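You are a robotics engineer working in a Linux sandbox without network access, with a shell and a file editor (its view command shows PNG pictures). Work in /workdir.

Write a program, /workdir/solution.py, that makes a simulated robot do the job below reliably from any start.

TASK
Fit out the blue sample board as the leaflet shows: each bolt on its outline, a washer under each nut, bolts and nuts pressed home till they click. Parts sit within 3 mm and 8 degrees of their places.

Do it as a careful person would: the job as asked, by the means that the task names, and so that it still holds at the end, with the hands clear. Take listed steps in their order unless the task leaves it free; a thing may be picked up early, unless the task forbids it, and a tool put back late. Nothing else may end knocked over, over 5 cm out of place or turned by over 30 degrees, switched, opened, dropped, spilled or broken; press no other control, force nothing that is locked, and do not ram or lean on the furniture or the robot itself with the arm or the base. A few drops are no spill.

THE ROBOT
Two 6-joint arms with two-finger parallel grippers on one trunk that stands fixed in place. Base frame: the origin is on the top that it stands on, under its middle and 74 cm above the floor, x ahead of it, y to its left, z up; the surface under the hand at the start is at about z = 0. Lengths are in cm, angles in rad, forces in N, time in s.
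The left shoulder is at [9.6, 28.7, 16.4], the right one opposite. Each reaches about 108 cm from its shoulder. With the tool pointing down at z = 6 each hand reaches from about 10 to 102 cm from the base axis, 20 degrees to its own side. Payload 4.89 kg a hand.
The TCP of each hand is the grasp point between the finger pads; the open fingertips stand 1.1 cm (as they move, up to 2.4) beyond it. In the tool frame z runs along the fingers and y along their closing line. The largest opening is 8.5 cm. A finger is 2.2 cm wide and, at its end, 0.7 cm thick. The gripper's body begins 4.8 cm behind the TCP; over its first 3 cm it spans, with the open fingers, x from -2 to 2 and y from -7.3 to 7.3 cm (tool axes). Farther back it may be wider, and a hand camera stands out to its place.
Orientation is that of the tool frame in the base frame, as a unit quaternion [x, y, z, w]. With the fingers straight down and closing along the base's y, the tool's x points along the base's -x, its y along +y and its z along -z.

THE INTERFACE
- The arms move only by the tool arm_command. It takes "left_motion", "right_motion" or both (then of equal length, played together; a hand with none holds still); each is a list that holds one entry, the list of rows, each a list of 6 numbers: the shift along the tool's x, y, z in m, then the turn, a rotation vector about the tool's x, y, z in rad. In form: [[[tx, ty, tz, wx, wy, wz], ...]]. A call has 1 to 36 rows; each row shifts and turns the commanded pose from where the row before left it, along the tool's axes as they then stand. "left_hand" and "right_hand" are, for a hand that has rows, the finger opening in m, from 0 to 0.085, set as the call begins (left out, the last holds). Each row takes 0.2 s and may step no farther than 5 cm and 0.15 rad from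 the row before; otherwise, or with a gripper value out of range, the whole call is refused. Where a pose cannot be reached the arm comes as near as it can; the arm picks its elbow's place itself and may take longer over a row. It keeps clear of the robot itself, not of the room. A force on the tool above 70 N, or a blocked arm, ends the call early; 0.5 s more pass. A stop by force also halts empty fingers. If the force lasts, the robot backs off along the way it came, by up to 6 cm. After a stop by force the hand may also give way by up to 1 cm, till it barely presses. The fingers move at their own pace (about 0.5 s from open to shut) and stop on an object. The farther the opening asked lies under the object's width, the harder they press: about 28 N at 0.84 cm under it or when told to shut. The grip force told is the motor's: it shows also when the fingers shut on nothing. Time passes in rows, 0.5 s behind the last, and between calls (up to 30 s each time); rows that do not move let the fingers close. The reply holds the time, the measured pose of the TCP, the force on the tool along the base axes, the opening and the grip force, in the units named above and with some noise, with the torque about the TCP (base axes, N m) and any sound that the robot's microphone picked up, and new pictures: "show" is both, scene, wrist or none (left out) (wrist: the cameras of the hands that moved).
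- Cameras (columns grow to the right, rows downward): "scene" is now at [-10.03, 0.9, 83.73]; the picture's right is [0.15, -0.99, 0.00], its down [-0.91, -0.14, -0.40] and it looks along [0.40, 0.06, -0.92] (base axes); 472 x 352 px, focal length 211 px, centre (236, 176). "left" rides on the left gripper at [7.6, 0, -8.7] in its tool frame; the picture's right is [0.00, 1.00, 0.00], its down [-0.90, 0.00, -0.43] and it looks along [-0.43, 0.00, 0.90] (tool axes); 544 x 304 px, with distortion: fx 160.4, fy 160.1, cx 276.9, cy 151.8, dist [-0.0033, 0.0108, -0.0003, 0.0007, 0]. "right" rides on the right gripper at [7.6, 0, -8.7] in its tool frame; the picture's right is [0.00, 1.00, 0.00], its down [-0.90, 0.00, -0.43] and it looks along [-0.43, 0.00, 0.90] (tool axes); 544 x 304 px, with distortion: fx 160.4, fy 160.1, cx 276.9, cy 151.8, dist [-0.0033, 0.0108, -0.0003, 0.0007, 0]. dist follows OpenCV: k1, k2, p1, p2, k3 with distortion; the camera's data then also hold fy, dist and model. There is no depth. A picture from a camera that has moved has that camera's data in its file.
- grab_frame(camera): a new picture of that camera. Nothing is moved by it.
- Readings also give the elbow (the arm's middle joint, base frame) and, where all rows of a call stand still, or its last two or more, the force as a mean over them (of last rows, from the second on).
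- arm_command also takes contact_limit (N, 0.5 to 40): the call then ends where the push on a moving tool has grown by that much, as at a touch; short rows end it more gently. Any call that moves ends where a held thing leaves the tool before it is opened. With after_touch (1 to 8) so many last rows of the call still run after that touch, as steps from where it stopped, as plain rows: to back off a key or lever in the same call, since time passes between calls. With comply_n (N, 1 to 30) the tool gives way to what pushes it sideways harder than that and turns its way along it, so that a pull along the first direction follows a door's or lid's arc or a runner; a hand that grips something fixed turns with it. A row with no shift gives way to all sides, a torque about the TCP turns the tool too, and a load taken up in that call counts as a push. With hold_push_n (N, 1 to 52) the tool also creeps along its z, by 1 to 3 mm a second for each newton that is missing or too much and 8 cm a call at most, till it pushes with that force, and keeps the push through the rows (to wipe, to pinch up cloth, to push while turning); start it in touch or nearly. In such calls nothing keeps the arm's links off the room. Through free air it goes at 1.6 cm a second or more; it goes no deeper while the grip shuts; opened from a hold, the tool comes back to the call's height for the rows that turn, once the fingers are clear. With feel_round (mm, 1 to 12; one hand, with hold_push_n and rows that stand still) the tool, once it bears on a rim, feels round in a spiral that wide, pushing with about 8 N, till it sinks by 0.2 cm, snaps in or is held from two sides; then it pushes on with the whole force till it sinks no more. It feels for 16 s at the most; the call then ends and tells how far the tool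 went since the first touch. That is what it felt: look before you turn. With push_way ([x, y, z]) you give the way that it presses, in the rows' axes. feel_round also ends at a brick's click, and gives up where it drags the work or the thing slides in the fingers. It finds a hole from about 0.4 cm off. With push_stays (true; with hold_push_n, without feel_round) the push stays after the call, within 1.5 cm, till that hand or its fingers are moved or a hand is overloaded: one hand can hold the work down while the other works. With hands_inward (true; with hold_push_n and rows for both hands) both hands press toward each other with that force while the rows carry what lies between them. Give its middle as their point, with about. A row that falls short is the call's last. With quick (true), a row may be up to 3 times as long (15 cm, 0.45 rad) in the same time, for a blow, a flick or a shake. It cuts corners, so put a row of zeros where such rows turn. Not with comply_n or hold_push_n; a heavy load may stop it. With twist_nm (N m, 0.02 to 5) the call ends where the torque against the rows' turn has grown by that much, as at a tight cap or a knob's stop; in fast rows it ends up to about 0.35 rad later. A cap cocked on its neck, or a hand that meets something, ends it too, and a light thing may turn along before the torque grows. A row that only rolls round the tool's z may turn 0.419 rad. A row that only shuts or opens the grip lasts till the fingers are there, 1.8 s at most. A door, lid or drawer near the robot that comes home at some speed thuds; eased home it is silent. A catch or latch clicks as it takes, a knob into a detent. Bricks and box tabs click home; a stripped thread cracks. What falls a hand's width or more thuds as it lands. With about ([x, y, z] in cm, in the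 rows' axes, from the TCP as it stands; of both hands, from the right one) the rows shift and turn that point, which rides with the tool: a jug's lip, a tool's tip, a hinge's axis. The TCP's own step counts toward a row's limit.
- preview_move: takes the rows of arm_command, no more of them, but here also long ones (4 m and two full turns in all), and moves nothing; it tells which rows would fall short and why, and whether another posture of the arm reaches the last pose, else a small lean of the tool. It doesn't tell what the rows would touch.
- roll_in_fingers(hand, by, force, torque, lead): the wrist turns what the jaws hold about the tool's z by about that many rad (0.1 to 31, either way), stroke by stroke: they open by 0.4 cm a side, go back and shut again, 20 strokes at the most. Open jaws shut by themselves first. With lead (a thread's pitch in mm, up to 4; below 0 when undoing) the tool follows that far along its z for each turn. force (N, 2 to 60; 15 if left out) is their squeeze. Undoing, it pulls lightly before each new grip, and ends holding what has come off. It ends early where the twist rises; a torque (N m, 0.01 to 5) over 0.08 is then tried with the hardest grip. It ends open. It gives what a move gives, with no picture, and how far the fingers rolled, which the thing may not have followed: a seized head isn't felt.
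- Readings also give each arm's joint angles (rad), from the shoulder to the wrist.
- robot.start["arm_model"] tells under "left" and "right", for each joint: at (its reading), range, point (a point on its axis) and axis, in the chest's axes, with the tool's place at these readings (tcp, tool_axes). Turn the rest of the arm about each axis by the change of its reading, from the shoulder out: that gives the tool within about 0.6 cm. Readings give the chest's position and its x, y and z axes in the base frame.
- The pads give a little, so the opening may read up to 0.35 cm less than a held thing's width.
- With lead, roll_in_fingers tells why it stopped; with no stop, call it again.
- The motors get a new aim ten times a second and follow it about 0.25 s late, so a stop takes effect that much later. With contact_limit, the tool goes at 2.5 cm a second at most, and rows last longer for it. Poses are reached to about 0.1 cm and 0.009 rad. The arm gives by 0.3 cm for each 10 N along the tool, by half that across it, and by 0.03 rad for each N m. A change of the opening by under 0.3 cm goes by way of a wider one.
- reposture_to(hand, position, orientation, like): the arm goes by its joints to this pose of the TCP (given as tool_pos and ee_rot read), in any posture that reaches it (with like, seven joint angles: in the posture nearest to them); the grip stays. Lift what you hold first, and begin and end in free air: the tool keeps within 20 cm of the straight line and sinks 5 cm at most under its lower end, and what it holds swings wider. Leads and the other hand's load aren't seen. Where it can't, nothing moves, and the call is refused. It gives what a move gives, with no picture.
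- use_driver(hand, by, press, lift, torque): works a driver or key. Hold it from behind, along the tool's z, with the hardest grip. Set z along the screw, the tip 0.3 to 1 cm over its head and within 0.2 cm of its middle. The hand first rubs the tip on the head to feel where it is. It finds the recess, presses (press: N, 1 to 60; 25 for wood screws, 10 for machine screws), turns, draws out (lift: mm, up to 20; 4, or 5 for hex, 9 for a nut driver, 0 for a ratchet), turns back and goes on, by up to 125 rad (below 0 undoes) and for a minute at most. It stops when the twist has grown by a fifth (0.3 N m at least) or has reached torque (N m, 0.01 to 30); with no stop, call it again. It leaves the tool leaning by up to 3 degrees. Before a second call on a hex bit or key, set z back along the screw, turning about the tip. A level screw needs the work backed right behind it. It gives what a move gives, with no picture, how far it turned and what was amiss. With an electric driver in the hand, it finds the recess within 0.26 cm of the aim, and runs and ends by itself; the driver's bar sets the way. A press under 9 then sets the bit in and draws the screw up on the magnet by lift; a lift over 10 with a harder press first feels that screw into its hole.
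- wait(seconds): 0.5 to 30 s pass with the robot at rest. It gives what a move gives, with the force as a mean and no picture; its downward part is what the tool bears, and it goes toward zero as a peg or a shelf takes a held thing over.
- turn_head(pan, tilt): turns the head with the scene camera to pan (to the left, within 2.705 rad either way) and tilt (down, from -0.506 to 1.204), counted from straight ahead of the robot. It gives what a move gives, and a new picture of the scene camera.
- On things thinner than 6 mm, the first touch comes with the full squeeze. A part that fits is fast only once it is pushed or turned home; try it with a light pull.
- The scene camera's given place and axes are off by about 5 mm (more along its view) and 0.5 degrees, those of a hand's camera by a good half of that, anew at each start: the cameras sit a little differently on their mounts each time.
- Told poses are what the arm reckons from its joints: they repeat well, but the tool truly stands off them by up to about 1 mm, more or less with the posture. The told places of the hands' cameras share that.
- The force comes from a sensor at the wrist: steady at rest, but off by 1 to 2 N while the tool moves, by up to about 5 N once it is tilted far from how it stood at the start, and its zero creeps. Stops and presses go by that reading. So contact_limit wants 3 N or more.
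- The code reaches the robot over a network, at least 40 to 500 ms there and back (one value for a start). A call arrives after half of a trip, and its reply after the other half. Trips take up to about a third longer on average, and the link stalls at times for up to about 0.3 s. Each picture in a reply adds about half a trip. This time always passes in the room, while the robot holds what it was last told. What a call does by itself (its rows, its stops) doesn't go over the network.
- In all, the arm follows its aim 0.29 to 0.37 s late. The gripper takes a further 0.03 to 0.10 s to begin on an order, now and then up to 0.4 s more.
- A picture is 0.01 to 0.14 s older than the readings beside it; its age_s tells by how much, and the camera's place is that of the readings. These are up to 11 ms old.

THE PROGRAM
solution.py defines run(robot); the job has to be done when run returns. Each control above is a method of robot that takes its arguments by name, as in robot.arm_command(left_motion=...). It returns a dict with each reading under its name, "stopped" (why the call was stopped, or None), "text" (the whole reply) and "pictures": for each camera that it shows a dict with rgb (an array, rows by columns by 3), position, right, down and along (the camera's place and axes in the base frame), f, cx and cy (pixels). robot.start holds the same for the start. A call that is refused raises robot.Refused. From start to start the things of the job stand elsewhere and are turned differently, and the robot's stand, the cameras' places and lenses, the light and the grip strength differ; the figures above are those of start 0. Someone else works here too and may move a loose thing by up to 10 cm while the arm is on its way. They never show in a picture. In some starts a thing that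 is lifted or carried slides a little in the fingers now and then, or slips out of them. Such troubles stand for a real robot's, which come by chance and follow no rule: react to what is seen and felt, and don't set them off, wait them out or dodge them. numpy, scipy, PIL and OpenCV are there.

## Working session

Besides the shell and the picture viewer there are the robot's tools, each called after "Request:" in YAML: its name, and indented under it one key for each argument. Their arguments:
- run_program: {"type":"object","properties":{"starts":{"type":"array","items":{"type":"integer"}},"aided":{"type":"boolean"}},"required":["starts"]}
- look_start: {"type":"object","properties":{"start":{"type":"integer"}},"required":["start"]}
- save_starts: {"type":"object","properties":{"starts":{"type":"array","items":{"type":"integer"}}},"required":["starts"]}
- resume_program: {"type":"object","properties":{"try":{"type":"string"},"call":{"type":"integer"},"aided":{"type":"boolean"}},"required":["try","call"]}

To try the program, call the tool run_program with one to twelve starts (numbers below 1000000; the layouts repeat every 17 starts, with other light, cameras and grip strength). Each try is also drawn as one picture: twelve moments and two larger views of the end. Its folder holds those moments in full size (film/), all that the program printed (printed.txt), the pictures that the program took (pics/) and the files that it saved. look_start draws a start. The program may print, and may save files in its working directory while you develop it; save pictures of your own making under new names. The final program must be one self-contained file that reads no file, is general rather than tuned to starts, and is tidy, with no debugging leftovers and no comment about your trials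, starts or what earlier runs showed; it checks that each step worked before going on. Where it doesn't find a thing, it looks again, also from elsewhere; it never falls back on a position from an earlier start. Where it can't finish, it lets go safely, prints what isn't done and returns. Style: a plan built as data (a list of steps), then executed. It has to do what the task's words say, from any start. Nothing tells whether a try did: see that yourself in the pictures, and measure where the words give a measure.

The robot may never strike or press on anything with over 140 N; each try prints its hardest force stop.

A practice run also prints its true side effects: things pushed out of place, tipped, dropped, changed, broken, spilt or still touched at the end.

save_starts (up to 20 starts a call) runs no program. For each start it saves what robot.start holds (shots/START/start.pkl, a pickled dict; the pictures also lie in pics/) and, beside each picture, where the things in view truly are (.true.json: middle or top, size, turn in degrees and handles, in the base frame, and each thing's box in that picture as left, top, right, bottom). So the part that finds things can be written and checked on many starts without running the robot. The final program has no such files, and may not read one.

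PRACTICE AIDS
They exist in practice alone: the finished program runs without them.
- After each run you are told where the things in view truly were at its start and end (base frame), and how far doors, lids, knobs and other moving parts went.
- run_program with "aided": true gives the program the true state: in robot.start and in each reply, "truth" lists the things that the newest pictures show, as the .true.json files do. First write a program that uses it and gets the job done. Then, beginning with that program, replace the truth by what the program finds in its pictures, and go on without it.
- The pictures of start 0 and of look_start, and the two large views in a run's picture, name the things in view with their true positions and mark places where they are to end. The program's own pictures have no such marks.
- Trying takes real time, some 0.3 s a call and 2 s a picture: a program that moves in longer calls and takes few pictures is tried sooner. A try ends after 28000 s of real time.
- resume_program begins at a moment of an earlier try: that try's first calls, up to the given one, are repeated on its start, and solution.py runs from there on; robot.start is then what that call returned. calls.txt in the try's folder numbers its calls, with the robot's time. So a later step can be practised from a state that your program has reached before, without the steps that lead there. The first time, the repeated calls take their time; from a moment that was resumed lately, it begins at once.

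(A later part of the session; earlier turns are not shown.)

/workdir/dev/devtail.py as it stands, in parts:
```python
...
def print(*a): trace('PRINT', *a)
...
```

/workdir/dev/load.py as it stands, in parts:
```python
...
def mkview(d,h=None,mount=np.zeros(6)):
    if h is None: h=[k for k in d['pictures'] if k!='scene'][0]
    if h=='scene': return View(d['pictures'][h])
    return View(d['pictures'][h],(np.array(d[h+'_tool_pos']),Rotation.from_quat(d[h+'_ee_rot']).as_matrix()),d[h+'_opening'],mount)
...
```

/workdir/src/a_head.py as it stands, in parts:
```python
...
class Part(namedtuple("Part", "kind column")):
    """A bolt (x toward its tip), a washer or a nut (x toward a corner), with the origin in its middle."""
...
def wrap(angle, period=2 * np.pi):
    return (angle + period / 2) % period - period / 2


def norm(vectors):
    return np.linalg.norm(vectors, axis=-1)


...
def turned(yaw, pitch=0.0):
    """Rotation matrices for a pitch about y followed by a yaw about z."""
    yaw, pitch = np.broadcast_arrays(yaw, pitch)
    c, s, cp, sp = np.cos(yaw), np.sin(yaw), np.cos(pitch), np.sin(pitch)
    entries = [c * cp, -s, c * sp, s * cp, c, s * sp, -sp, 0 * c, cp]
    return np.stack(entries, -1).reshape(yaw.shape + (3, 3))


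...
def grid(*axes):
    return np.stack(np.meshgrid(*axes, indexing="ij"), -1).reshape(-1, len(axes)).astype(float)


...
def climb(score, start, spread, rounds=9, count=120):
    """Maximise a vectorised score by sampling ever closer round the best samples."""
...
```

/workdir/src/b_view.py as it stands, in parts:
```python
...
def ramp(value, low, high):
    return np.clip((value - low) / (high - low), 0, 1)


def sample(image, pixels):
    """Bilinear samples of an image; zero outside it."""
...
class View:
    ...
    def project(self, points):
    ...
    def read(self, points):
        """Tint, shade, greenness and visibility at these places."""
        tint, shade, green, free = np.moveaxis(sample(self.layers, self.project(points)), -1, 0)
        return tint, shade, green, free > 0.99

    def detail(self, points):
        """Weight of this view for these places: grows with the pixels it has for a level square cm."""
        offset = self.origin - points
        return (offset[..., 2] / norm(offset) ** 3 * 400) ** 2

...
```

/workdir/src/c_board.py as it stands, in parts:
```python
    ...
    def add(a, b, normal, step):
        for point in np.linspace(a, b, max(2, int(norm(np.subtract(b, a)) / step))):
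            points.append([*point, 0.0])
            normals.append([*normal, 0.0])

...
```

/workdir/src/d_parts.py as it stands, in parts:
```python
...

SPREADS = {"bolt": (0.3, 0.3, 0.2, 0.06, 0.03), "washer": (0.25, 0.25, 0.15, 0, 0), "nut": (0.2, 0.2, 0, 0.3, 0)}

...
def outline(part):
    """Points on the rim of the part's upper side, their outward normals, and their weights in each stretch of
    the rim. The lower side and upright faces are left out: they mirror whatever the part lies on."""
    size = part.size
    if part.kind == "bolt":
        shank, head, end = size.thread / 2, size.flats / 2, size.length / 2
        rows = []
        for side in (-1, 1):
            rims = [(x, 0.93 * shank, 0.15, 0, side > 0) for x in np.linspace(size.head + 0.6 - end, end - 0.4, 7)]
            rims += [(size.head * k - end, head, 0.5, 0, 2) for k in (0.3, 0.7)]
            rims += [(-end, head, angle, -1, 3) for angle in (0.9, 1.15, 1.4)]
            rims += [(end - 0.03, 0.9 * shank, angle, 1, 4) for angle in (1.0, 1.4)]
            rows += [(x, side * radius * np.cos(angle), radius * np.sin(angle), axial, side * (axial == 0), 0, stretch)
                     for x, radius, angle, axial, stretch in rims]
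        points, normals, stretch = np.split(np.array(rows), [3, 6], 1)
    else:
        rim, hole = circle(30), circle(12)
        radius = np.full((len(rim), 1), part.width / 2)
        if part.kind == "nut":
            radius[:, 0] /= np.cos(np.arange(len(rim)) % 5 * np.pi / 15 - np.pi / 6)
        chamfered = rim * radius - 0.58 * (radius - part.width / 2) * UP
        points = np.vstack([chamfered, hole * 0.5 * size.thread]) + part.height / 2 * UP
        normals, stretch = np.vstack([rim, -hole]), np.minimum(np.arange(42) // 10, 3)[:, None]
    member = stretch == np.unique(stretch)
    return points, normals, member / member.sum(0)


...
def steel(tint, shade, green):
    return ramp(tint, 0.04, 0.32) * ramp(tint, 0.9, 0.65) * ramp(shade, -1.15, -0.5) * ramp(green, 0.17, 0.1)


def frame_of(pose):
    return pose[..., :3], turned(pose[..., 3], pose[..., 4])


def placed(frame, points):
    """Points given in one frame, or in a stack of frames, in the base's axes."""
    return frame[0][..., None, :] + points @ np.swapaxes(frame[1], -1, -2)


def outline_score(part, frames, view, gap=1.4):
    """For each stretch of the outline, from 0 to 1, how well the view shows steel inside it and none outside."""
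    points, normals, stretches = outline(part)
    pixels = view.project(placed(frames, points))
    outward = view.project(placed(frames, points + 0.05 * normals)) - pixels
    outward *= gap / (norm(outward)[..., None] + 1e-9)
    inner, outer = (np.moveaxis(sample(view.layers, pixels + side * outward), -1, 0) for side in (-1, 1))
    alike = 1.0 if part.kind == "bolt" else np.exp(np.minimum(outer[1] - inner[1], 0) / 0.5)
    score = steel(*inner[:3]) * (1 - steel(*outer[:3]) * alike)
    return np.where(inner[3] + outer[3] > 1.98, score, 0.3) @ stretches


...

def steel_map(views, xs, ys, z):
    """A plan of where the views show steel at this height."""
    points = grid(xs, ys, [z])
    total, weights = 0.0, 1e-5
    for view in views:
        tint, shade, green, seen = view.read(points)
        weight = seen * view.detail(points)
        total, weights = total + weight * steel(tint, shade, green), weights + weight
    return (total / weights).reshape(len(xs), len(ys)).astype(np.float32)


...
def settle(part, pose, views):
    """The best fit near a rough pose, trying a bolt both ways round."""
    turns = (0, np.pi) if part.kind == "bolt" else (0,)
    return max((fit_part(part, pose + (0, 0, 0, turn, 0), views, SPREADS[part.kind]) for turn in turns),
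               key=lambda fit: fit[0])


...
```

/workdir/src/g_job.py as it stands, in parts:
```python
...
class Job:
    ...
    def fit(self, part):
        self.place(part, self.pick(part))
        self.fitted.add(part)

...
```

```bash
cd /workdir && python3 - <<'E'
p='src/d_parts.py'; s=open(p).read()
a=s.index('        shank, head, end = '); b=s.index('            rows += [(x, side')
s=s[:a]+'''        shank, head, end = size.thread / 2, 0.53 * size.flats, size.length / 2
        rows = []
        for side in (-1, 1):
            rims = [(x, 0.9 * shank, 0.3, 0, side > 0) for x in np.linspace(size.head + 0.6 - end, end - 0.4, 7)]
            rims += [(0.03 - end, 0.9 * head, angle, -1, 2) for angle in (1.05, 1.25, 1.45)]
            rims += [(end - 0.08, 0.75 * shank, angle, 1, 3) for angle in (1.0, 1.4)]
            rims += [(size.head * k - end, head, 0.2, 0, 4) for k in (0.3, 0.7)]
            rims += [(size.head * k - end, head, angle, 2 * k - 1, 4) for k in (0, 1) for angle in (0.5, 0.7)]
'''+s[b:]
a=s.index('def outline_score'); b=s.index('def steel_map')
s=s[:a]+'''def outline_score(part, frames, view):
    """From 0 to 1 for each stretch of the outline, how well the view shows steel inside it and none outside."""
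    points, normals, stretches = outline(part)
    pixels = view.project(placed(frames, points))
    outward = view.project(placed(frames, points + 0.05 * normals)) - pixels
    outward *= EDGE_PIXELS[part.kind] / (norm(outward)[..., None] + 1e-9)
    inner, outer = (np.moveaxis(sample(view.layers, pixels + side * outward), -1, 0) for side in (-1, 1))
    seen = inner[3] + outer[3] > 1.98
    if part.kind != "bolt":
        alike = steel(*outer[:3]) * np.exp(np.minimum(outer[1] - inner[1], 0) / 0.5)
        return np.where(seen, steel(*inner[:3]) * (1 - alike), 0.3) @ stretches
    # The flanks of a bolt's head mirror the ground, so any edge counts there; its back has to be steel all along.
    edge = np.tanh(np.hypot(4 * (inner[0] - outer[0]), 1.5 * (inner[1] - outer[1])))
    score = np.where(stretches[:, 4] > 0, edge, steel(*inner[:3]) * (1 - steel(outer[0], 0, outer[2])))
    *colour, back_seen = view.read(placed(frames, spine(part)))
    back = np.where(back_seen, ramp(steel(*colour), 0.1, 0.6), 0.85).mean(-1, keepdims=True)
    return np.concatenate([np.where(seen, score, 0.3) @ stretches, back ** 4], -1)


def spine(part):
    size = part.size
    return grid(np.linspace(size.head + 0.3, size.length - 0.4, 12) - size.length / 2,
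                [-0.15 * size.thread, 0.15 * size.thread], [0.4 * size.thread])


def sunk(part, poses):
    """How far these poses would put the part into the table."""
    if part.kind != "bolt":
        return np.maximum(part.height / 2 - poses[..., 2], 0)
    rise = (part.size.length / 2 - 0.3) * np.sin(poses[..., 4])
    return np.maximum(np.maximum(part.size.flats / 2 - 0.8 * rise, part.width / 2 + rise) - poses[..., 2], 0)


def fit_part(part, pose, views, spread):
    """Settle a rough pose in the views that show it best; gives the score and the pose."""
    points = placed(frame_of(pose), outline(part)[0])
    weights = np.array([np.sqrt(view.detail(pose[:3])) * ramp(view.read(points)[3].mean(), 0.6, 1) for view in views])
    chosen = [k for k in np.argsort(-weights)[:3] if weights[k] > 0.1 * weights.max()]
    if not chosen:
        return 0.0, pose

    def score(poses):
        stretches = sum(weights[k] * outline_score(part, frame_of(poses), views[k]) for k in chosen)
        return np.exp(np.log(stretches / weights[chosen].sum() + 0.05).mean(-1)) - 0.4 * sunk(part, poses)

    pose = climb(score, pose, spread)
    return float(score(pose)), pose


'''+s[b:]
s=s.replace('''SPREADS = {"bolt": (0.3, 0.3, 0.2, 0.06, 0.03),''','''EDGE_PIXELS = {"bolt": 1.7, "washer": 1.0, "nut": 1.4}
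SPREADS = {"bolt": (0.3, 0.3, 0.35, 0.06, 0.1),''')
s=s.replace('''    return max((fit_part(part, pose + (0, 0, 0, turn, 0), views, SPREADS[part.kind]) for turn in turns),
               key=lambda fit: fit[0])
''','''    spread = np.array(SPREADS[part.kind])
    fits = [fit_part(part, pose + (0, 0, 0, turn, 0), views, spread) for turn in turns]
    return max((fit_part(part, rough, views, 0.4 * spread) if score > 0.35 else (score, rough) for score, rough in fits),
               key=lambda fit: fit[0])
''')
s=s.replace('ramp(shade, -1.15, -0.5)','ramp(shade, -1.2, -0.55)')
open(p,'w').write(s)
E
cd dev; cat > t14.py <<'E'
exec(open('load.py').read())
S=pickle.load(open('picks.pkl','rb')); E=[]; seen=set()
for run,n,p,pose,pics,t in S:
    p=Part(*p)
    if p.kind!=sys.argv[1] or (run,p) in seen: continue
    seen.add((run,p)); V=[mkview(*q) for q in pics]
    s,q=settle(p,pose,V); r=fit_part(p,q*(1,1,1,1,-1)+(0,0,0,np.pi if p.kind=='bolt' else np.pi/6,0),V,np.array(SPREADS[p.kind])*(.5,.5,.5,.5*(p.kind=='bolt'),.5))[0]
    riv=max(settle(Part(p.kind,c),q,V)[0] for c in (p.column-1,p.column+1) if 0<=c<5)
    e=(q[:3]-t['centre'])@turned(q[3]); dy=np.degrees(wrap(q[3]-np.radians(t['yaw']+90),np.pi/3 if p.kind=='nut' else 2*np.pi))*(p.kind!='washer')
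    last=fit_part(p,q,V[-1:],(.03,.03,0,0,0))[0]
    E.append([*e,s,s-r,s-riv,last])
    if np.abs(e).max()>.25 or (s-r<.05 and p.kind=='bolt') or s-riv<.03 or s<.52 or abs(dy)>8 or last<.45: print(run,n,p,e,f'{s:.2f} rev {r:.2f} riv {riv:.2f} last {last:.2f} dy {dy:.0f} pitch {q[4]:.2f}')
print(len(E),np.mean(E,0),np.std(E,0),np.min(E,0))
E
python3 t14.py bolt > a.txt & (python3 t14.py nut; python3 t14.py washer) > b.txt; wait; cat a.txt b.txt
```

```text
008_start2 138 M16 bolt [-0.005 -0.058  0.05 ] 0.77 rev 0.71 riv 0.74 last 0.69 dy -1 pitch 0.05
008_start4 50 M24 bolt [ 0.197 -0.127  0.154] 0.71 rev 0.58 riv 0.56 last 0.67 dy 90 pitch 0.09
008_start6 171 M16 bolt [ 0.01   0.085 -0.002] 0.78 rev 0.75 riv 0.68 last 0.73 dy -4 pitch -0.10
008_start6 252 M10 bolt [-0.077  1.201  0.016] 0.55 rev 0.49 riv 0.48 last 0.12 dy 0 pitch -0.03
008_start7 159 M12 bolt [ 0.016  0.077 -0.001] 0.80 rev 0.55 riv 0.79 last 0.78 dy 1 pitch 0.06
42 [ 0.042  0.024 -0.002  0.783  0.218  0.137  0.735] [0.073 0.192 0.061 0.066 0.108 0.071 0.115] [-0.134 -0.136 -0.147  0.549  0.032  0.018  0.118]
008_start0 469 M12 nut [ 0.032 -0.006  0.   ] 0.78 rev 0.74 riv 0.76 last 0.79 dy 1 pitch 0.00
008_start1 418 M12 nut [-0.016 -0.084  0.   ] 0.83 rev 0.79 riv 0.82 last 0.80 dy 1 pitch 0.00
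008_start2 487 M12 nut [-0.03   0.064  0.   ] 0.83 rev 0.79 riv 0.84 last 0.84 dy -1 pitch 0.00
008_start6 413 M24 nut [-0.04  -0.027 -0.05 ] 0.39 rev 0.33 riv 0.34 last 0.07 dy -2 pitch 0.00
008_start6 549 M12 nut [-0.046 -0.002  0.   ] 0.81 rev 0.77 riv 0.80 last 0.83 dy 1 pitch 0.00
008_start7 439 M12 nut [0.029 0.004 0.   ] 0.82 rev 0.78 riv 0.80 last 0.85 dy 1 pitch 0.00
008_start8 453 M12 nut [-0.065 -0.012  0.   ] 0.84 rev 0.79 riv 0.82 last 0.85 dy 1 pitch 0.00
008_start9 386 M12 nut [-0.025  0.035  0.   ] 0.76 rev 0.73 riv 0.75 last 0.79 dy 1 pitch 0.00
45 [-0.035 -0.008 -0.02   0.776  0.066  0.216  0.764] [0.049 0.053 0.024 0.076 0.034 0.111 0.123] [-0.131 -0.177 -0.05   0.393  0.02  -0.005  0.068]
45 [-0.001 -0.005  0.025  0.892  0.     0.397  0.92 ] [0.036 0.071 0.073 0.048 0.001 0.119 0.048] [-0.072 -0.132 -0.099  0.765 -0.004  0.078  0.813]
```

```bash
cd /workdir && ls && wc -l src/* dev/* | tail -40 && cat src/a_head.py src/b_view.py
```

```text
dev
pics
runs
shots
solution.py
src
start0
v
      168 src/a_head.py
       91 src/b_view.py
      137 src/c_board.py
      170 src/d_parts.py
      128 src/e_arm.py
       62 src/f_grasp.py
      313 src/g_job.py
        6 dev/a.txt
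       10 dev/b.txt
       71 dev/base.py
        8 dev/build.py
        9 dev/calls.py
       15 dev/cam.py
       12 dev/crop.py
       37 dev/devtail.py
       40 dev/load.py
        6 dev/mkset.py
       15 dev/mont.py
        2 dev/mounts.pkl
   340020 dev/picks.pkl
        3 dev/poses.pkl
       15 dev/rep.py
        8 dev/t1.py
       18 dev/t10.py
        4 dev/t11.py
        8 dev/t12.py
        9 dev/t13.py
       13 dev/t14.py
       14 dev/t2.py
       11 dev/t3.py
       59 dev/t4.py
       34 dev/t5.py
       39 dev/t6.py
       23 dev/t7.py
       14 dev/t8.py
       25 dev/t9.py
       20 dev/truthloc.py
        8 dev/x1.py
   341645 total
"""Fit out the blue sample board: five bolts, then five washers, then five nuts.

Lengths are in cm, angles in rad and forces in N. A frame is a pair (position, rotation matrix).
The pose of a loose part is (x, y, z, yaw, pitch), that of the board (x, y, z, yaw).
"""
import re
from collections import namedtuple
from functools import lru_cache
from itertools import product

import cv2
import numpy as np
from scipy.optimize import least_squares
from scipy.spatial.transform import Rotation

# ---------------------------------------------------------------- the kit

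Size = namedtuple("Size", "name thread flats head length washer washer_high nut_high")
SIZES = (
    Size("M10", 1.0, 1.7, 0.64, 6.64, 2.0, 0.20, 0.8),
    Size("M12", 1.2, 1.9, 0.75, 7.25, 2.4, 0.25, 1.0),
    Size("M16", 1.6, 2.4, 1.00, 8.00, 3.0, 0.30, 1.3),
    Size("M20", 2.0, 3.0, 1.25, 9.25, 3.7, 0.30, 1.6),
    Size("M24", 2.4, 3.6, 1.50, 10.5, 4.4, 0.40, 1.9),
)

# The board's x runs from M10 to M24, its y from the pegs to the tips of the bolts.
BOARD_HALF = np.array([16.5, 10.0])
BOARD_TOP = 2.07
BORDER_LINE = (16.17, 9.71)
COLUMN_X = (-12.69, -6.49, -0.29, 5.91, 12.11)
PEG_Y = -5.0
HEAD_Y = -1.4
LEAFLET_HALF_WIDTH, LEAFLET_DEPTH, LEAFLET_LEAN, LEAFLET_HEIGHT = 21.0, 19.0, 13.4, 26.5


class Part(namedtuple("Part", "kind column")):
    """A bolt (x toward its tip), a washer or a nut (x toward a corner), with the origin in its middle."""

    def __str__(self):
        return f"{self.size.name} {self.kind}"

    @property
    def size(self):
        return SIZES[self.column]

    @property
    def width(self):
        """What the fingers span when they hold it."""
        return {"bolt": self.size.thread, "washer": self.size.washer, "nut": self.size.flats}[self.kind]

    @property
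    def height(self):
        return {"bolt": self.size.thread, "washer": self.size.washer_high, "nut": self.size.nut_high}[self.kind]

    @property
    def lying_z(self):
        """Height of its middle over the surface that it lies on."""
        return 0.27 * self.size.flats + 0.23 * self.size.thread if self.kind == "bolt" else self.height / 2

    @property
    def seat(self):
        """Its place, in the board's axes from the middle of the board's face."""
        size, x = self.size, COLUMN_X[self.column]
        if self.kind == "bolt":
            return np.array([x, HEAD_Y + size.length / 2, size.flats / np.sqrt(3) + 0.22])
        return np.array([x, PEG_Y, self.height / 2 + (size.washer_high if self.kind == "nut" else 0.0)])


# ---------------------------------------------------------------- geometry

UP = np.array([0.0, 0.0, 1.0])
FINGERS_DOWN = np.diag([-1.0, 1.0, -1.0])


def wrap(angle, period=2 * np.pi):
    return (angle + period / 2) % period - period / 2


def norm(vectors):
    return np.linalg.norm(vectors, axis=-1)


def rotation(vector):
    return Rotation.from_rotvec(vector).as_matrix()


def turn_between(axes, other):
    """The rotation vector, in the first axes, that takes them to the other."""
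    return Rotation.from_matrix(axes.T @ other).as_rotvec()


def turned(yaw, pitch=0.0):
    """Rotation matrices for a pitch about y followed by a yaw about z."""
    yaw, pitch = np.broadcast_arrays(yaw, pitch)
    c, s, cp, sp = np.cos(yaw), np.sin(yaw), np.cos(pitch), np.sin(pitch)
    entries = [c * cp, -s, c * sp, s * cp, c, s * sp, -sp, 0 * c, cp]
    return np.stack(entries, -1).reshape(yaw.shape + (3, 3))


def pointing_down(yaw, lean=0.0, roll=0.0):
    """Tool axes with the fingers down and the hand camera looking toward yaw."""
    return turned(yaw) @ FINGERS_DOWN @ rotation([roll, lean, 0.0])


def at_height(point, z):
    return np.array([point[0], point[1], z])


def raised(frame, by):
    return frame[0] + by * UP, frame[1]


def from_board(board, points):
    return board[:3] + np.asarray(points) @ turned(board[3]).T


def to_board(board, points):
    return (np.asarray(points) - board[:3]) @ turned(board[3])


def grid(*axes):
    return np.stack(np.meshgrid(*axes, indexing="ij"), -1).reshape(-1, len(axes)).astype(float)


def circle(count):
    angles = np.arange(count) * 2 * np.pi / count
    return np.stack([np.cos(angles), np.sin(angles), 0 * angles], -1)


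def segment_distance(points, a, b):
    a, b = np.asarray(a, float), np.asarray(b, float)
    along = np.clip((points - a) @ (b - a) / max((b - a) @ (b - a), 1e-9), 0, 1)
    return norm(points - a - along[..., None] * (b - a))


def climb(score, start, spread, rounds=9, count=120):
    """Maximise a vectorised score by sampling ever closer round the best samples."""
    random = np.random.default_rng(0)
    best, spread = np.array(start, float), np.array(spread, float)
    for _ in range(rounds):
        steps = random.normal(size=(count // 2, len(best))) * spread
        samples = np.vstack([best, best + steps, best - steps])
        best = samples[np.argsort(-score(samples))[:5]].mean(0)
        spread *= 0.7
    return best


def fingertip(opening):
    """How far the fingertips stand beyond the TCP: they swing on links as the gripper closes."""
    link = 5.7
    return 2.4 - 0.92 * (link - np.sqrt(link ** 2 - (opening / 2 - 0.5) ** 2))


def hand_pieces(opening):
    """The corners of the convex pieces of the gripper, in the tool frame."""
    y, z = opening / 2, fingertip(opening)
    outlines = (
        (1.1, [(y, z), (y + 0.7, z), (y + 1.4, z - 1.9), (y + 1.4, z - 3.8), (y, z - 3.8)]),
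        (1.5, [(y, z - 3.8), (y + 1.6, z - 3.6), (y + 3.2, z - 4.8), (y + 3.2, z - 5.8), (y, z - 5.8)]),
        (2.0, [(y + 0.1, z - 4.2), (y + 1.5, z - 4.2), (y + 3.1, z - 5.3), (6.9, -9.0), (0.6, -8.0)]),
    )
    palm = [np.vstack([circle(12) * (3.3, 3.6, 0) - 5.9 * UP, circle(12) * (3.9, 4.3, 0) - 9.0 * UP]),
            grid([-1.6, 1.6], [-2.1, 2.1], [-9.0, -5.0])]
    return palm + [np.array([(x, side * b, c) for x in (-half, half) for b, c in outline])
                   for side in (-1, 1) for half, outline in outlines]


# ---------------------------------------------------------------- pictures

CAMERA_IN_TOOL = np.array([7.62, 0.0, -8.68])


def ramp(value, low, high):
    return np.clip((value - low) / (high - low), 0, 1)


def sample(image, pixels):
    """Bilinear samples of an image; zero outside it."""
    flat = pixels.reshape(-1, 2).astype(np.float32)
    padded = np.zeros((len(flat) // 512 + 1, 512, 2), np.float32)
    padded.reshape(-1, 2)[:len(flat)] = flat
    values = cv2.remap(image, padded, None, cv2.INTER_LINEAR)
    return values.reshape(-1, *image.shape[2:])[:len(flat)].reshape(pixels.shape[:-1] + image.shape[2:])


class View:
    """A picture with its camera's place. Its layers are tint (log of blue over red) and shade (log of
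    brightness), both counted from the table's own, greenness, and whether the hand leaves the pixel free."""

    def __init__(self, picture, tool=None, opening=None, mount=np.zeros(6)):
        self.rgb = cv2.GaussianBlur(np.asarray(picture["rgb"], np.float32), (0, 0), 0.6)
        self.focal = np.array([picture["f"], picture.get("fy", picture["f"])])
        self.centre = np.array([picture["cx"], picture["cy"]])
        self.distortion = picture.get("dist", np.zeros(5))
        told = np.array([picture["right"], picture["down"], picture["along"]]).T
        self.told_axes = Rotation.from_matrix(told).as_matrix()
        self.told_origin = np.array(picture["position"]) if tool is None else tool[0] + tool[1] @ CAMERA_IN_TOOL
        self.tool = tool
        self.set_mount(mount)
        self.layers = self._layers(self._free_pixels(opening, 3 if mount.any() else 13))

    def set_mount(self, mount):
        """Correct the camera's told place by a shift and a turn in its own axes."""
        self.origin = self.told_origin + self.told_axes @ mount[:3]
        self.axes = self.told_axes @ rotation(mount[3:])

    def project(self, points):
        local = (np.asarray(points) - self.origin) @ self.axes
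        depth = np.maximum(local[..., 2], 0.2)
        x, y = local[..., 0] / depth, local[..., 1] / depth
        k1, k2, p1, p2, k3 = self.distortion
        xc, yc = np.clip(x, -2.5, 2.5), np.clip(y, -2.5, 2.5)
        r2 = xc * xc + yc * yc
        gain = 1 + r2 * (k1 + r2 * (k2 + r2 * k3))
        return self.centre + self.focal * np.stack([x * gain + 2 * p1 * xc * yc + p2 * (r2 + 2 * xc * xc),
                                                    y * gain + 2 * p2 * xc * yc + p1 * (r2 + 2 * yc * yc)], -1)

    def read(self, points):
        """Tint, shade, greenness and visibility at these places."""
        tint, shade, green, free = np.moveaxis(sample(self.layers, self.project(points)), -1, 0)
        return tint, shade, green, free > 0.99

    def detail(self, points):
        """Weight of this view for these places: grows with the pixels it has for a level square cm."""
        offset = self.origin - points
        return (offset[..., 2] / norm(offset) ** 3 * 400) ** 2

    def shows_table(self, points):
        tint, shade, _, seen = self.read(points)
        return seen & (np.abs(tint) < 0.12) & (shade > -0.9)

    def _free_pixels(self, opening, margin):
        free = np.ones(self.rgb.shape[:2], np.uint8)
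        if self.tool is not None:
            for piece in hand_pieces(opening):
                pixels = self.project(self.tool[0] + piece @ self.tool[1].T)
                cv2.fillConvexPoly(free, cv2.convexHull(np.round(pixels).astype(np.int32)), 0)
        return cv2.erode(free, np.ones((margin, margin), np.uint8))

    def _layers(self, free):
        red, green, blue = np.log(np.moveaxis(self.rgb, -1, 0) + 8)
        layers = np.dstack([blue - red, np.log(self.rgb.mean(-1) + 8), green - (red + blue) / 2, free])
        layers = layers.astype(np.float32)
        pixels = self.project(grid(np.arange(-4, 56, 0.7), np.arange(-46, 70, 0.7), [0]))
        top = sample(layers, pixels)
        clipped = sample(self.rgb, pixels)[:, 0] > 245
        glaring = (clipped * top[:, 3]).sum() > 0.1 * top[:, 3].sum()
        usable = (top[:, 3] > 0.99) & (top[:, 0] > -0.6) & (top[:, 0] < -0.04)
        top = top[usable & ~clipped if (usable & ~clipped).sum() > 100 else usable]
        if len(top):
            counts, edges = np.histogram(top[:, 0], np.arange(-0.62, 0, 0.02))
            commonest = edges[np.convolve(counts, [1, 2, 3, 2, 1], "same").argmax()] + 0.01
            layers[..., :3] -= np.median(top[np.abs(top[:, 0] - commonest) < 0.06, :3], 0)
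        if glaring:
            layers[..., 0] *= 1 - ramp(self.rgb[..., 0], 240, 251) * (1 - 0.6 * ramp(blue - red, -0.03, 0))
        return layers
```

```bash
cd /workdir && cat src/c_board.py src/d_parts.py
```

```text
# ---------------------------------------------------------------- finding the board

def printed_white(points):
    """Whether the board's face is white at these places: the discs and the outlines of the bolts."""
    white = np.zeros(points.shape[:-1], bool)
    for size, column in zip(SIZES, COLUMN_X):
        x, y = np.abs(points[..., 0] - column), points[..., 1] - HEAD_Y
        white |= np.hypot(x, points[..., 1] - PEG_Y) < size.washer / 2 + 0.23
        white |= (y > 0) & (y < size.length) & (x < np.where(y < size.head, size.flats / 2 + 0.13, size.thread / 2))
    return white


@lru_cache(None)
def printed_edges():
    """Points on the edges of the print, their normals toward the blue, and which lie on the border line."""
    points, normals = [], []

    def add(a, b, normal, step):
        for point in np.linspace(a, b, max(2, int(norm(np.subtract(b, a)) / step))):
            points.append([*point, 0.0])
            normals.append([*normal, 0.0])

    for size, x in zip(SIZES, COLUMN_X):
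        rim = circle(int(size.washer * 12))
        points.extend((x, PEG_Y, 0) + rim * (size.washer / 2 + 0.227))
        normals.extend(rim)
        head, shank = size.flats / 2 + 0.13, size.thread / 2 + 0.028
        add((x - head + 0.3, HEAD_Y - 0.04), (x + head - 0.3, HEAD_Y - 0.04), (0, -1), 0.35)
        for side in (-1, 1):
            add((x + side * head, HEAD_Y + 0.2), (x + side * head, HEAD_Y + size.head - 0.2), (side, 0), 0.25)
            add((x + side * shank, size.head), (x + side * shank, size.length - 3), (side, 0), 0.4)
    first_of_line, (x, y) = len(points), BORDER_LINE
    for side in (-1, 1):
        add((0.5 - x, side * y), (x - 0.5, side * y), (0, -side), 0.5)
        add((side * x, 0.5 - y), (side * x, y - 0.5), (-side, 0), 0.5)
    return np.array(points), np.array(normals), np.arange(len(points)) >= first_of_line


def match_print(view, board, reach):
    """Find the print's edges within reach pixels of where they are expected."""
    points, normals, on_line = printed_edges()
    pixels = view.project(from_board(board, points))
    along = view.project(from_board(board, points + 0.05 * np.cross(UP, normals))) - pixels
    outward = view.project(from_board(board, points + 0.05 * normals)) - pixels
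    across = along[:, ::-1] * (1, -1) / (norm(along)[:, None] + 1e-9)
    scale = (across * outward).sum(1) / 0.05
    across *= np.sign(scale)[:, None]
    offsets = np.arange(-reach - 2.5, reach + 2.51, 0.25)
    line = pixels[:, None] + across[:, None] * offsets[:, None]
    red, layers = sample(view.rgb, line)[..., 0], sample(view.layers, line)
    k = np.arange(10, len(offsets) - 10)
    response = np.where(on_line[:, None], red[:, k] - (red[:, k - 5] + red[:, k + 5]) / 2,
                        red[:, k - 3] - red[:, k + 3])
    plausible = (layers[:, k + 10, 0] > 0.7) & (response > 0.15 * red[:, k + 10])
    plausible &= on_line[:, None] | (red[:, k - 6] > 1.8 * red[:, k + 10])
    rows = np.arange(len(points))
    best = np.clip((response * plausible).argmax(1), 2, len(k) - 3)
    before, peak, after = (response[rows, best + step] for step in (-2, 0, 2))
    found = plausible[rows, best] & (peak >= np.maximum(before, after)) & (layers[..., 3].min(1) > 0.99)
    found &= np.abs(scale) > np.where(on_line, 5.5, 3.5)
    shift = offsets[k[best]] + 0.25 * (before - after) / np.minimum(before - 2 * peak + after, -1e-3)
    return points[found], (pixels + across * shift[:, None])[found], across[found]


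def print_errors(view, board, match):
    points, pixels, across = match
    return ((view.project(from_board(board, points)) - pixels) * across).sum(1)


def softened(errors, scale):
    """Errors bent so that, squared, outliers weigh little."""
    return scale * np.sign(errors) * np.sqrt(np.log1p((errors / scale) ** 2))


def track_board(view, board):
    """The board's exact pose from a hand camera, starting at a near guess; None if it isn't there."""
    for reach in (7, 4, 2, 2):
        match = match_print(view, board, reach)
        if len(match[0]) < 50:
            return None
        board = least_squares(lambda pose: np.append(softened(print_errors(view, pose, match), reach / 5),
                                                     15 * (pose[2] - BOARD_TOP)), board).x
    agreeing = np.abs(print_errors(view, board, match)) < 0.8
    face = grid(np.arange(-15.5, 16), np.arange(-7.5, 8), [0])
    tint, _, _, seen = view.read(from_board(board, face[~printed_white(face)]))
    trace('      board', np.round(board, 3), agreeing.sum(), round(agreeing.mean(), 2), round((tint[seen] > 0.7).mean(), 2))  #dev
    return board if agreeing.sum() > 60 and agreeing.mean() > 0.6 and (tint[seen] > 0.7).mean() > 0.55 else None


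def spot_board(view):
    """The board's rough pose, from the pattern of blue and white in any picture; None if it shows none."""
    step = 0.5
    xs, ys, span = np.arange(-12, 78, step), np.arange(-62, 62, step), np.arange(-21, 21.1, step)
    tint, _, _, seen = view.read(grid(xs, ys, [BOARD_TOP]))
    blue = ((2 * ramp(tint, 0.55, 0.95) - 1) * seen).reshape(len(xs), len(ys)).astype(np.float32)
    best, pose = 0.2, None
    for yaw in np.radians(np.arange(0, 360, 2.5)):
        local = grid(span, span, [0]) @ turned(yaw)
        outside = (np.abs(local[:, :2]) - BOARD_HALF).max(1)
        pattern = np.where(outside < 0, np.where(printed_white(local), -2.0, 1.0), -1.0 * (outside < 1.5))
        pattern = (pattern / np.abs(pattern).sum()).reshape(len(span), -1).astype(np.float32)
        _, score, _, (j, i) = cv2.minMaxLoc(cv2.matchTemplate(blue, pattern, cv2.TM_CCORR))
        if score > best:
            best, pose = score, np.array([xs[i] - span[0], ys[j] - span[0], BOARD_TOP, yaw])
    trace('      spot', round(best, 2), pose)  #dev
    return pose


def calibrate(views):
    """The camera's error on its mount and the board's pose, from views of the board with the hand turned
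    different ways; None if they don't agree on one board."""
    guess = spot_board(views[-1])
    if guess is None:
        return None

    def board_of(state):
        for view in views:
            view.set_mount(state[:6])
        return np.insert(state[6:], 2, BOARD_TOP)

    def errors(state):
        board = board_of(state)
        return [print_errors(view, board, match) for view, match in zip(views, matches)]

    state, stiffness = np.concatenate([np.zeros(6), guess[[0, 1, 3]]]), np.repeat([1.0, 50.0], 3)
    for reach in (10, 7, 4, 2, 2):
        matches = [match_print(view, board_of(state), reach) for view in views]
        if min(len(match[0]) for match in matches) < 60:
            return None
        state = least_squares(lambda s: np.append(softened(np.concatenate(errors(s)), reach / 5), s[:6] * stiffness),
                              state, x_scale="jac").x
    trace('      calib', np.round(state, 4), [(len(e), round(np.median(np.abs(e)), 2)) for e in errors(state)])  #dev
    if max(np.median(np.abs(error)) for error in errors(state)) > 0.5:
        return None
    return state[:6], board_of(state)


# ---------------------------------------------------------------- finding the parts

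EDGE_PIXELS = {"bolt": 1.7, "washer": 1.0, "nut": 1.4}
SPREADS = {"bolt": (0.3, 0.3, 0.35, 0.06, 0.1), "washer": (0.25, 0.25, 0.15, 0, 0), "nut": (0.2, 0.2, 0, 0.3, 0)}


@lru_cache(None)
def outline(part):
    """Points on the rim of the part's upper side, their outward normals, and their weights in each stretch of
    the rim. The lower side and upright faces are left out: they mirror whatever the part lies on."""
    size = part.size
    if part.kind == "bolt":
        shank, head, end = size.thread / 2, 0.53 * size.flats, size.length / 2
        rows = []
        for side in (-1, 1):
            rims = [(x, 0.9 * shank, 0.3, 0, side > 0) for x in np.linspace(size.head + 0.6 - end, end - 0.4, 7)]
            rims += [(0.03 - end, 0.9 * head, angle, -1, 2) for angle in (1.05, 1.25, 1.45)]
            rims += [(end - 0.08, 0.75 * shank, angle, 1, 3) for angle in (1.0, 1.4)]
            rims += [(size.head * k - end, head, 0.2, 0, 4) for k in (0.3, 0.7)]
            rims += [(size.head * k - end, head, angle, 2 * k - 1, 4) for k in (0, 1) for angle in (0.5, 0.7)]
            rows += [(x, side * radius * np.cos(angle), radius * np.sin(angle), axial, side * (axial == 0), 0, stretch)
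                     for x, radius, angle, axial, stretch in rims]
        points, normals, stretch = np.split(np.array(rows), [3, 6], 1)
    else:
        rim, hole = circle(30), circle(12)
        radius = np.full((len(rim), 1), part.width / 2)
        if part.kind == "nut":
            radius[:, 0] /= np.cos(np.arange(len(rim)) % 5 * np.pi / 15 - np.pi / 6)
        chamfered = rim * radius - 0.58 * (radius - part.width / 2) * UP
        points = np.vstack([chamfered, hole * 0.5 * size.thread]) + part.height / 2 * UP
        normals, stretch = np.vstack([rim, -hole]), np.minimum(np.arange(42) // 10, 3)[:, None]
    member = stretch == np.unique(stretch)
    return points, normals, member / member.sum(0)


def footprint(part, points):
    """How far these places, in the part's axes, lie outside its shadow."""
    size, x, y = part.size, points[..., 0], np.abs(points[..., 1])
    if part.kind != "bolt":
        return np.hypot(x, y) - part.width * (0.53 if part.kind == "nut" else 0.5)
    head = np.maximum(np.abs(x + (size.length - size.head) / 2) - size.head / 2, y - 0.53 * size.flats)
    return np.minimum(head, np.maximum(np.abs(x) - size.length / 2, y - size.thread / 2))


def steel(tint, shade, green):
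    return ramp(tint, 0.04, 0.32) * ramp(tint, 0.9, 0.65) * ramp(shade, -1.2, -0.55) * ramp(green, 0.17, 0.1)


def frame_of(pose):
    return pose[..., :3], turned(pose[..., 3], pose[..., 4])


def placed(frame, points):
    """Points given in one frame, or in a stack of frames, in the base's axes."""
    return frame[0][..., None, :] + points @ np.swapaxes(frame[1], -1, -2)


def outline_score(part, frames, view):
    """From 0 to 1 for each stretch of the outline, how well the view shows steel inside it and none outside."""
    points, normals, stretches = outline(part)
    pixels = view.project(placed(frames, points))
    outward = view.project(placed(frames, points + 0.05 * normals)) - pixels
    outward *= EDGE_PIXELS[part.kind] / (norm(outward)[..., None] + 1e-9)
    inner, outer = (np.moveaxis(sample(view.layers, pixels + side * outward), -1, 0) for side in (-1, 1))
    seen = inner[3] + outer[3] > 1.98
    if part.kind != "bolt":
        alike = steel(*outer[:3]) * np.exp(np.minimum(outer[1] - inner[1], 0) / 0.5)
        return np.where(seen, steel(*inner[:3]) * (1 - alike), 0.3) @ stretches
    # The flanks of a bolt's head mirror the ground, so any edge counts there; its back has to be steel all along.
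    edge = np.tanh(np.hypot(4 * (inner[0] - outer[0]), 1.5 * (inner[1] - outer[1])))
    score = np.where(stretches[:, 4] > 0, edge, steel(*inner[:3]) * (1 - steel(outer[0], 0, outer[2])))
    *colour, back_seen = view.read(placed(frames, spine(part)))
    back = np.where(back_seen, ramp(steel(*colour), 0.1, 0.6), 0.85).mean(-1, keepdims=True)
    return np.concatenate([np.where(seen, score, 0.3) @ stretches, back ** 4], -1)


def spine(part):
    size = part.size
    return grid(np.linspace(size.head + 0.3, size.length - 0.4, 12) - size.length / 2,
                [-0.15 * size.thread, 0.15 * size.thread], [0.4 * size.thread])


def sunk(part, poses):
    """How far these poses would put the part into the table."""
    if part.kind != "bolt":
        return np.maximum(part.height / 2 - poses[..., 2], 0)
    rise = (part.size.length / 2 - 0.3) * np.sin(poses[..., 4])
    return np.maximum(np.maximum(part.size.flats / 2 - 0.8 * rise, part.width / 2 + rise) - poses[..., 2], 0)


def fit_part(part, pose, views, spread):
    """Settle a rough pose in the views that show it best; gives the score and the pose."""
    points = placed(frame_of(pose), outline(part)[0])
    weights = np.array([np.sqrt(view.detail(pose[:3])) * ramp(view.read(points)[3].mean(), 0.6, 1) for view in views])
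    chosen = [k for k in np.argsort(-weights)[:3] if weights[k] > 0.1 * weights.max()]
    if not chosen:
        return 0.0, pose

    def score(poses):
        stretches = sum(weights[k] * outline_score(part, frame_of(poses), views[k]) for k in chosen)
        return np.exp(np.log(stretches / weights[chosen].sum() + 0.05).mean(-1)) - 0.4 * sunk(part, poses)

    pose = climb(score, pose, spread)
    return float(score(pose)), pose


def steel_map(views, xs, ys, z):
    """A plan of where the views show steel at this height."""
    points = grid(xs, ys, [z])
    total, weights = 0.0, 1e-5
    for view in views:
        tint, shade, green, seen = view.read(points)
        weight = seen * view.detail(points)
        total, weights = total + weight * steel(tint, shade, green), weights + weight
    return (total / weights).reshape(len(xs), len(ys)).astype(np.float32)


def likely_poses(part, views, area, supports, allowed, count):
    """Rough poses where the plan of steel looks most like the part, lying at one of these support heights."""
    step = 0.25
    reach = np.ceil((part.size.length if part.kind == "bolt" else part.width) / 2 + 1.2)
    xs, ys = (np.arange(low - reach, high + reach, step) for low, high in area)
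    span = np.arange(-reach, reach + 0.01, step)
    found = []
    for support in supports:
        z = support + part.lying_z
        plan = steel_map(views, xs, ys, z + part.height * 0.35)
        yaws = np.radians(np.arange(0, 360, 7.5)) if part.kind == "bolt" else [0.0]
        scores = []
        for yaw in yaws:
            local = grid(span, span, [0]) @ turned(yaw)
            outside = footprint(part, local)
            body = (outside < -0.05) & (part.kind == "bolt" or norm(local) > 0.45 * part.size.thread)
            border = (outside > 0.15) & (outside < 0.8)
            pattern = (body / body.sum() - border / border.sum()).reshape(len(span), -1)
            scores.append(cv2.matchTemplate(plan, pattern.astype(np.float32), cv2.TM_CCORR))
        best = np.max(scores, 0)
        for i, j in np.argwhere((best > 0.15) & (best == cv2.dilate(best, np.ones((7, 7))))):
            pose = np.array([xs[i] + reach, ys[j] + reach, z, yaws[np.argmax([s[i, j] for s in scores])], 0.0])
            if allowed(pose):
                found.append((best[i, j], pose))
    return [pose for _, pose in sorted(found, key=lambda entry: -entry[0])[:count]]


def settle(part, pose, views):
    """The best fit near a rough pose, trying a bolt both ways round."""
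    turns = (0, np.pi) if part.kind == "bolt" else (0,)
    spread = np.array(SPREADS[part.kind])
    fits = [fit_part(part, pose + (0, 0, 0, turn, 0), views, spread) for turn in turns]
    return max((fit_part(part, rough, views, 0.4 * spread) if score > 0.35 else (score, rough) for score, rough in fits),
               key=lambda fit: fit[0])


def find_leaflet(view):
    """The pose (x, y, yaw) of the front edge of the leaflet, a bright sheet that leans back."""
    slope = np.array([LEAFLET_LEAN, 0, LEAFLET_HEIGHT])
    across, up = np.array([0, LEAFLET_HALF_WIDTH, 0]), slope / norm(slope)
    edges = [(k * across + end * slope, (2 * end - 1) * up) for end in (0, 1) for k in np.linspace(-0.9, 0.9, 9)]
    edges += [(k * slope + side * across, (0, side, 0)) for side in (-1, 1) for k in np.linspace(0.05, 0.95, 8)]
    points, normals = np.moveaxis(np.array(edges, float), 1, 0)

    def score(poses):
        frames = poses * (1, 1, 0), turned(poses[:, 2])
        inner, outer = (view.read(placed(frames, points + side * 0.8 * normals))[1] for side in (-1, 1))
        return (np.tanh((inner - outer) / 0.2) * ramp(inner, -0.3, 0.05)).mean(1)

    poses = grid(np.arange(30, 66), np.arange(-30, 35), np.arange(-0.28, 0.29, 0.07))
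    return climb(score, poses[score(poses).argmax()], (0.5, 0.5, 0.03))
```

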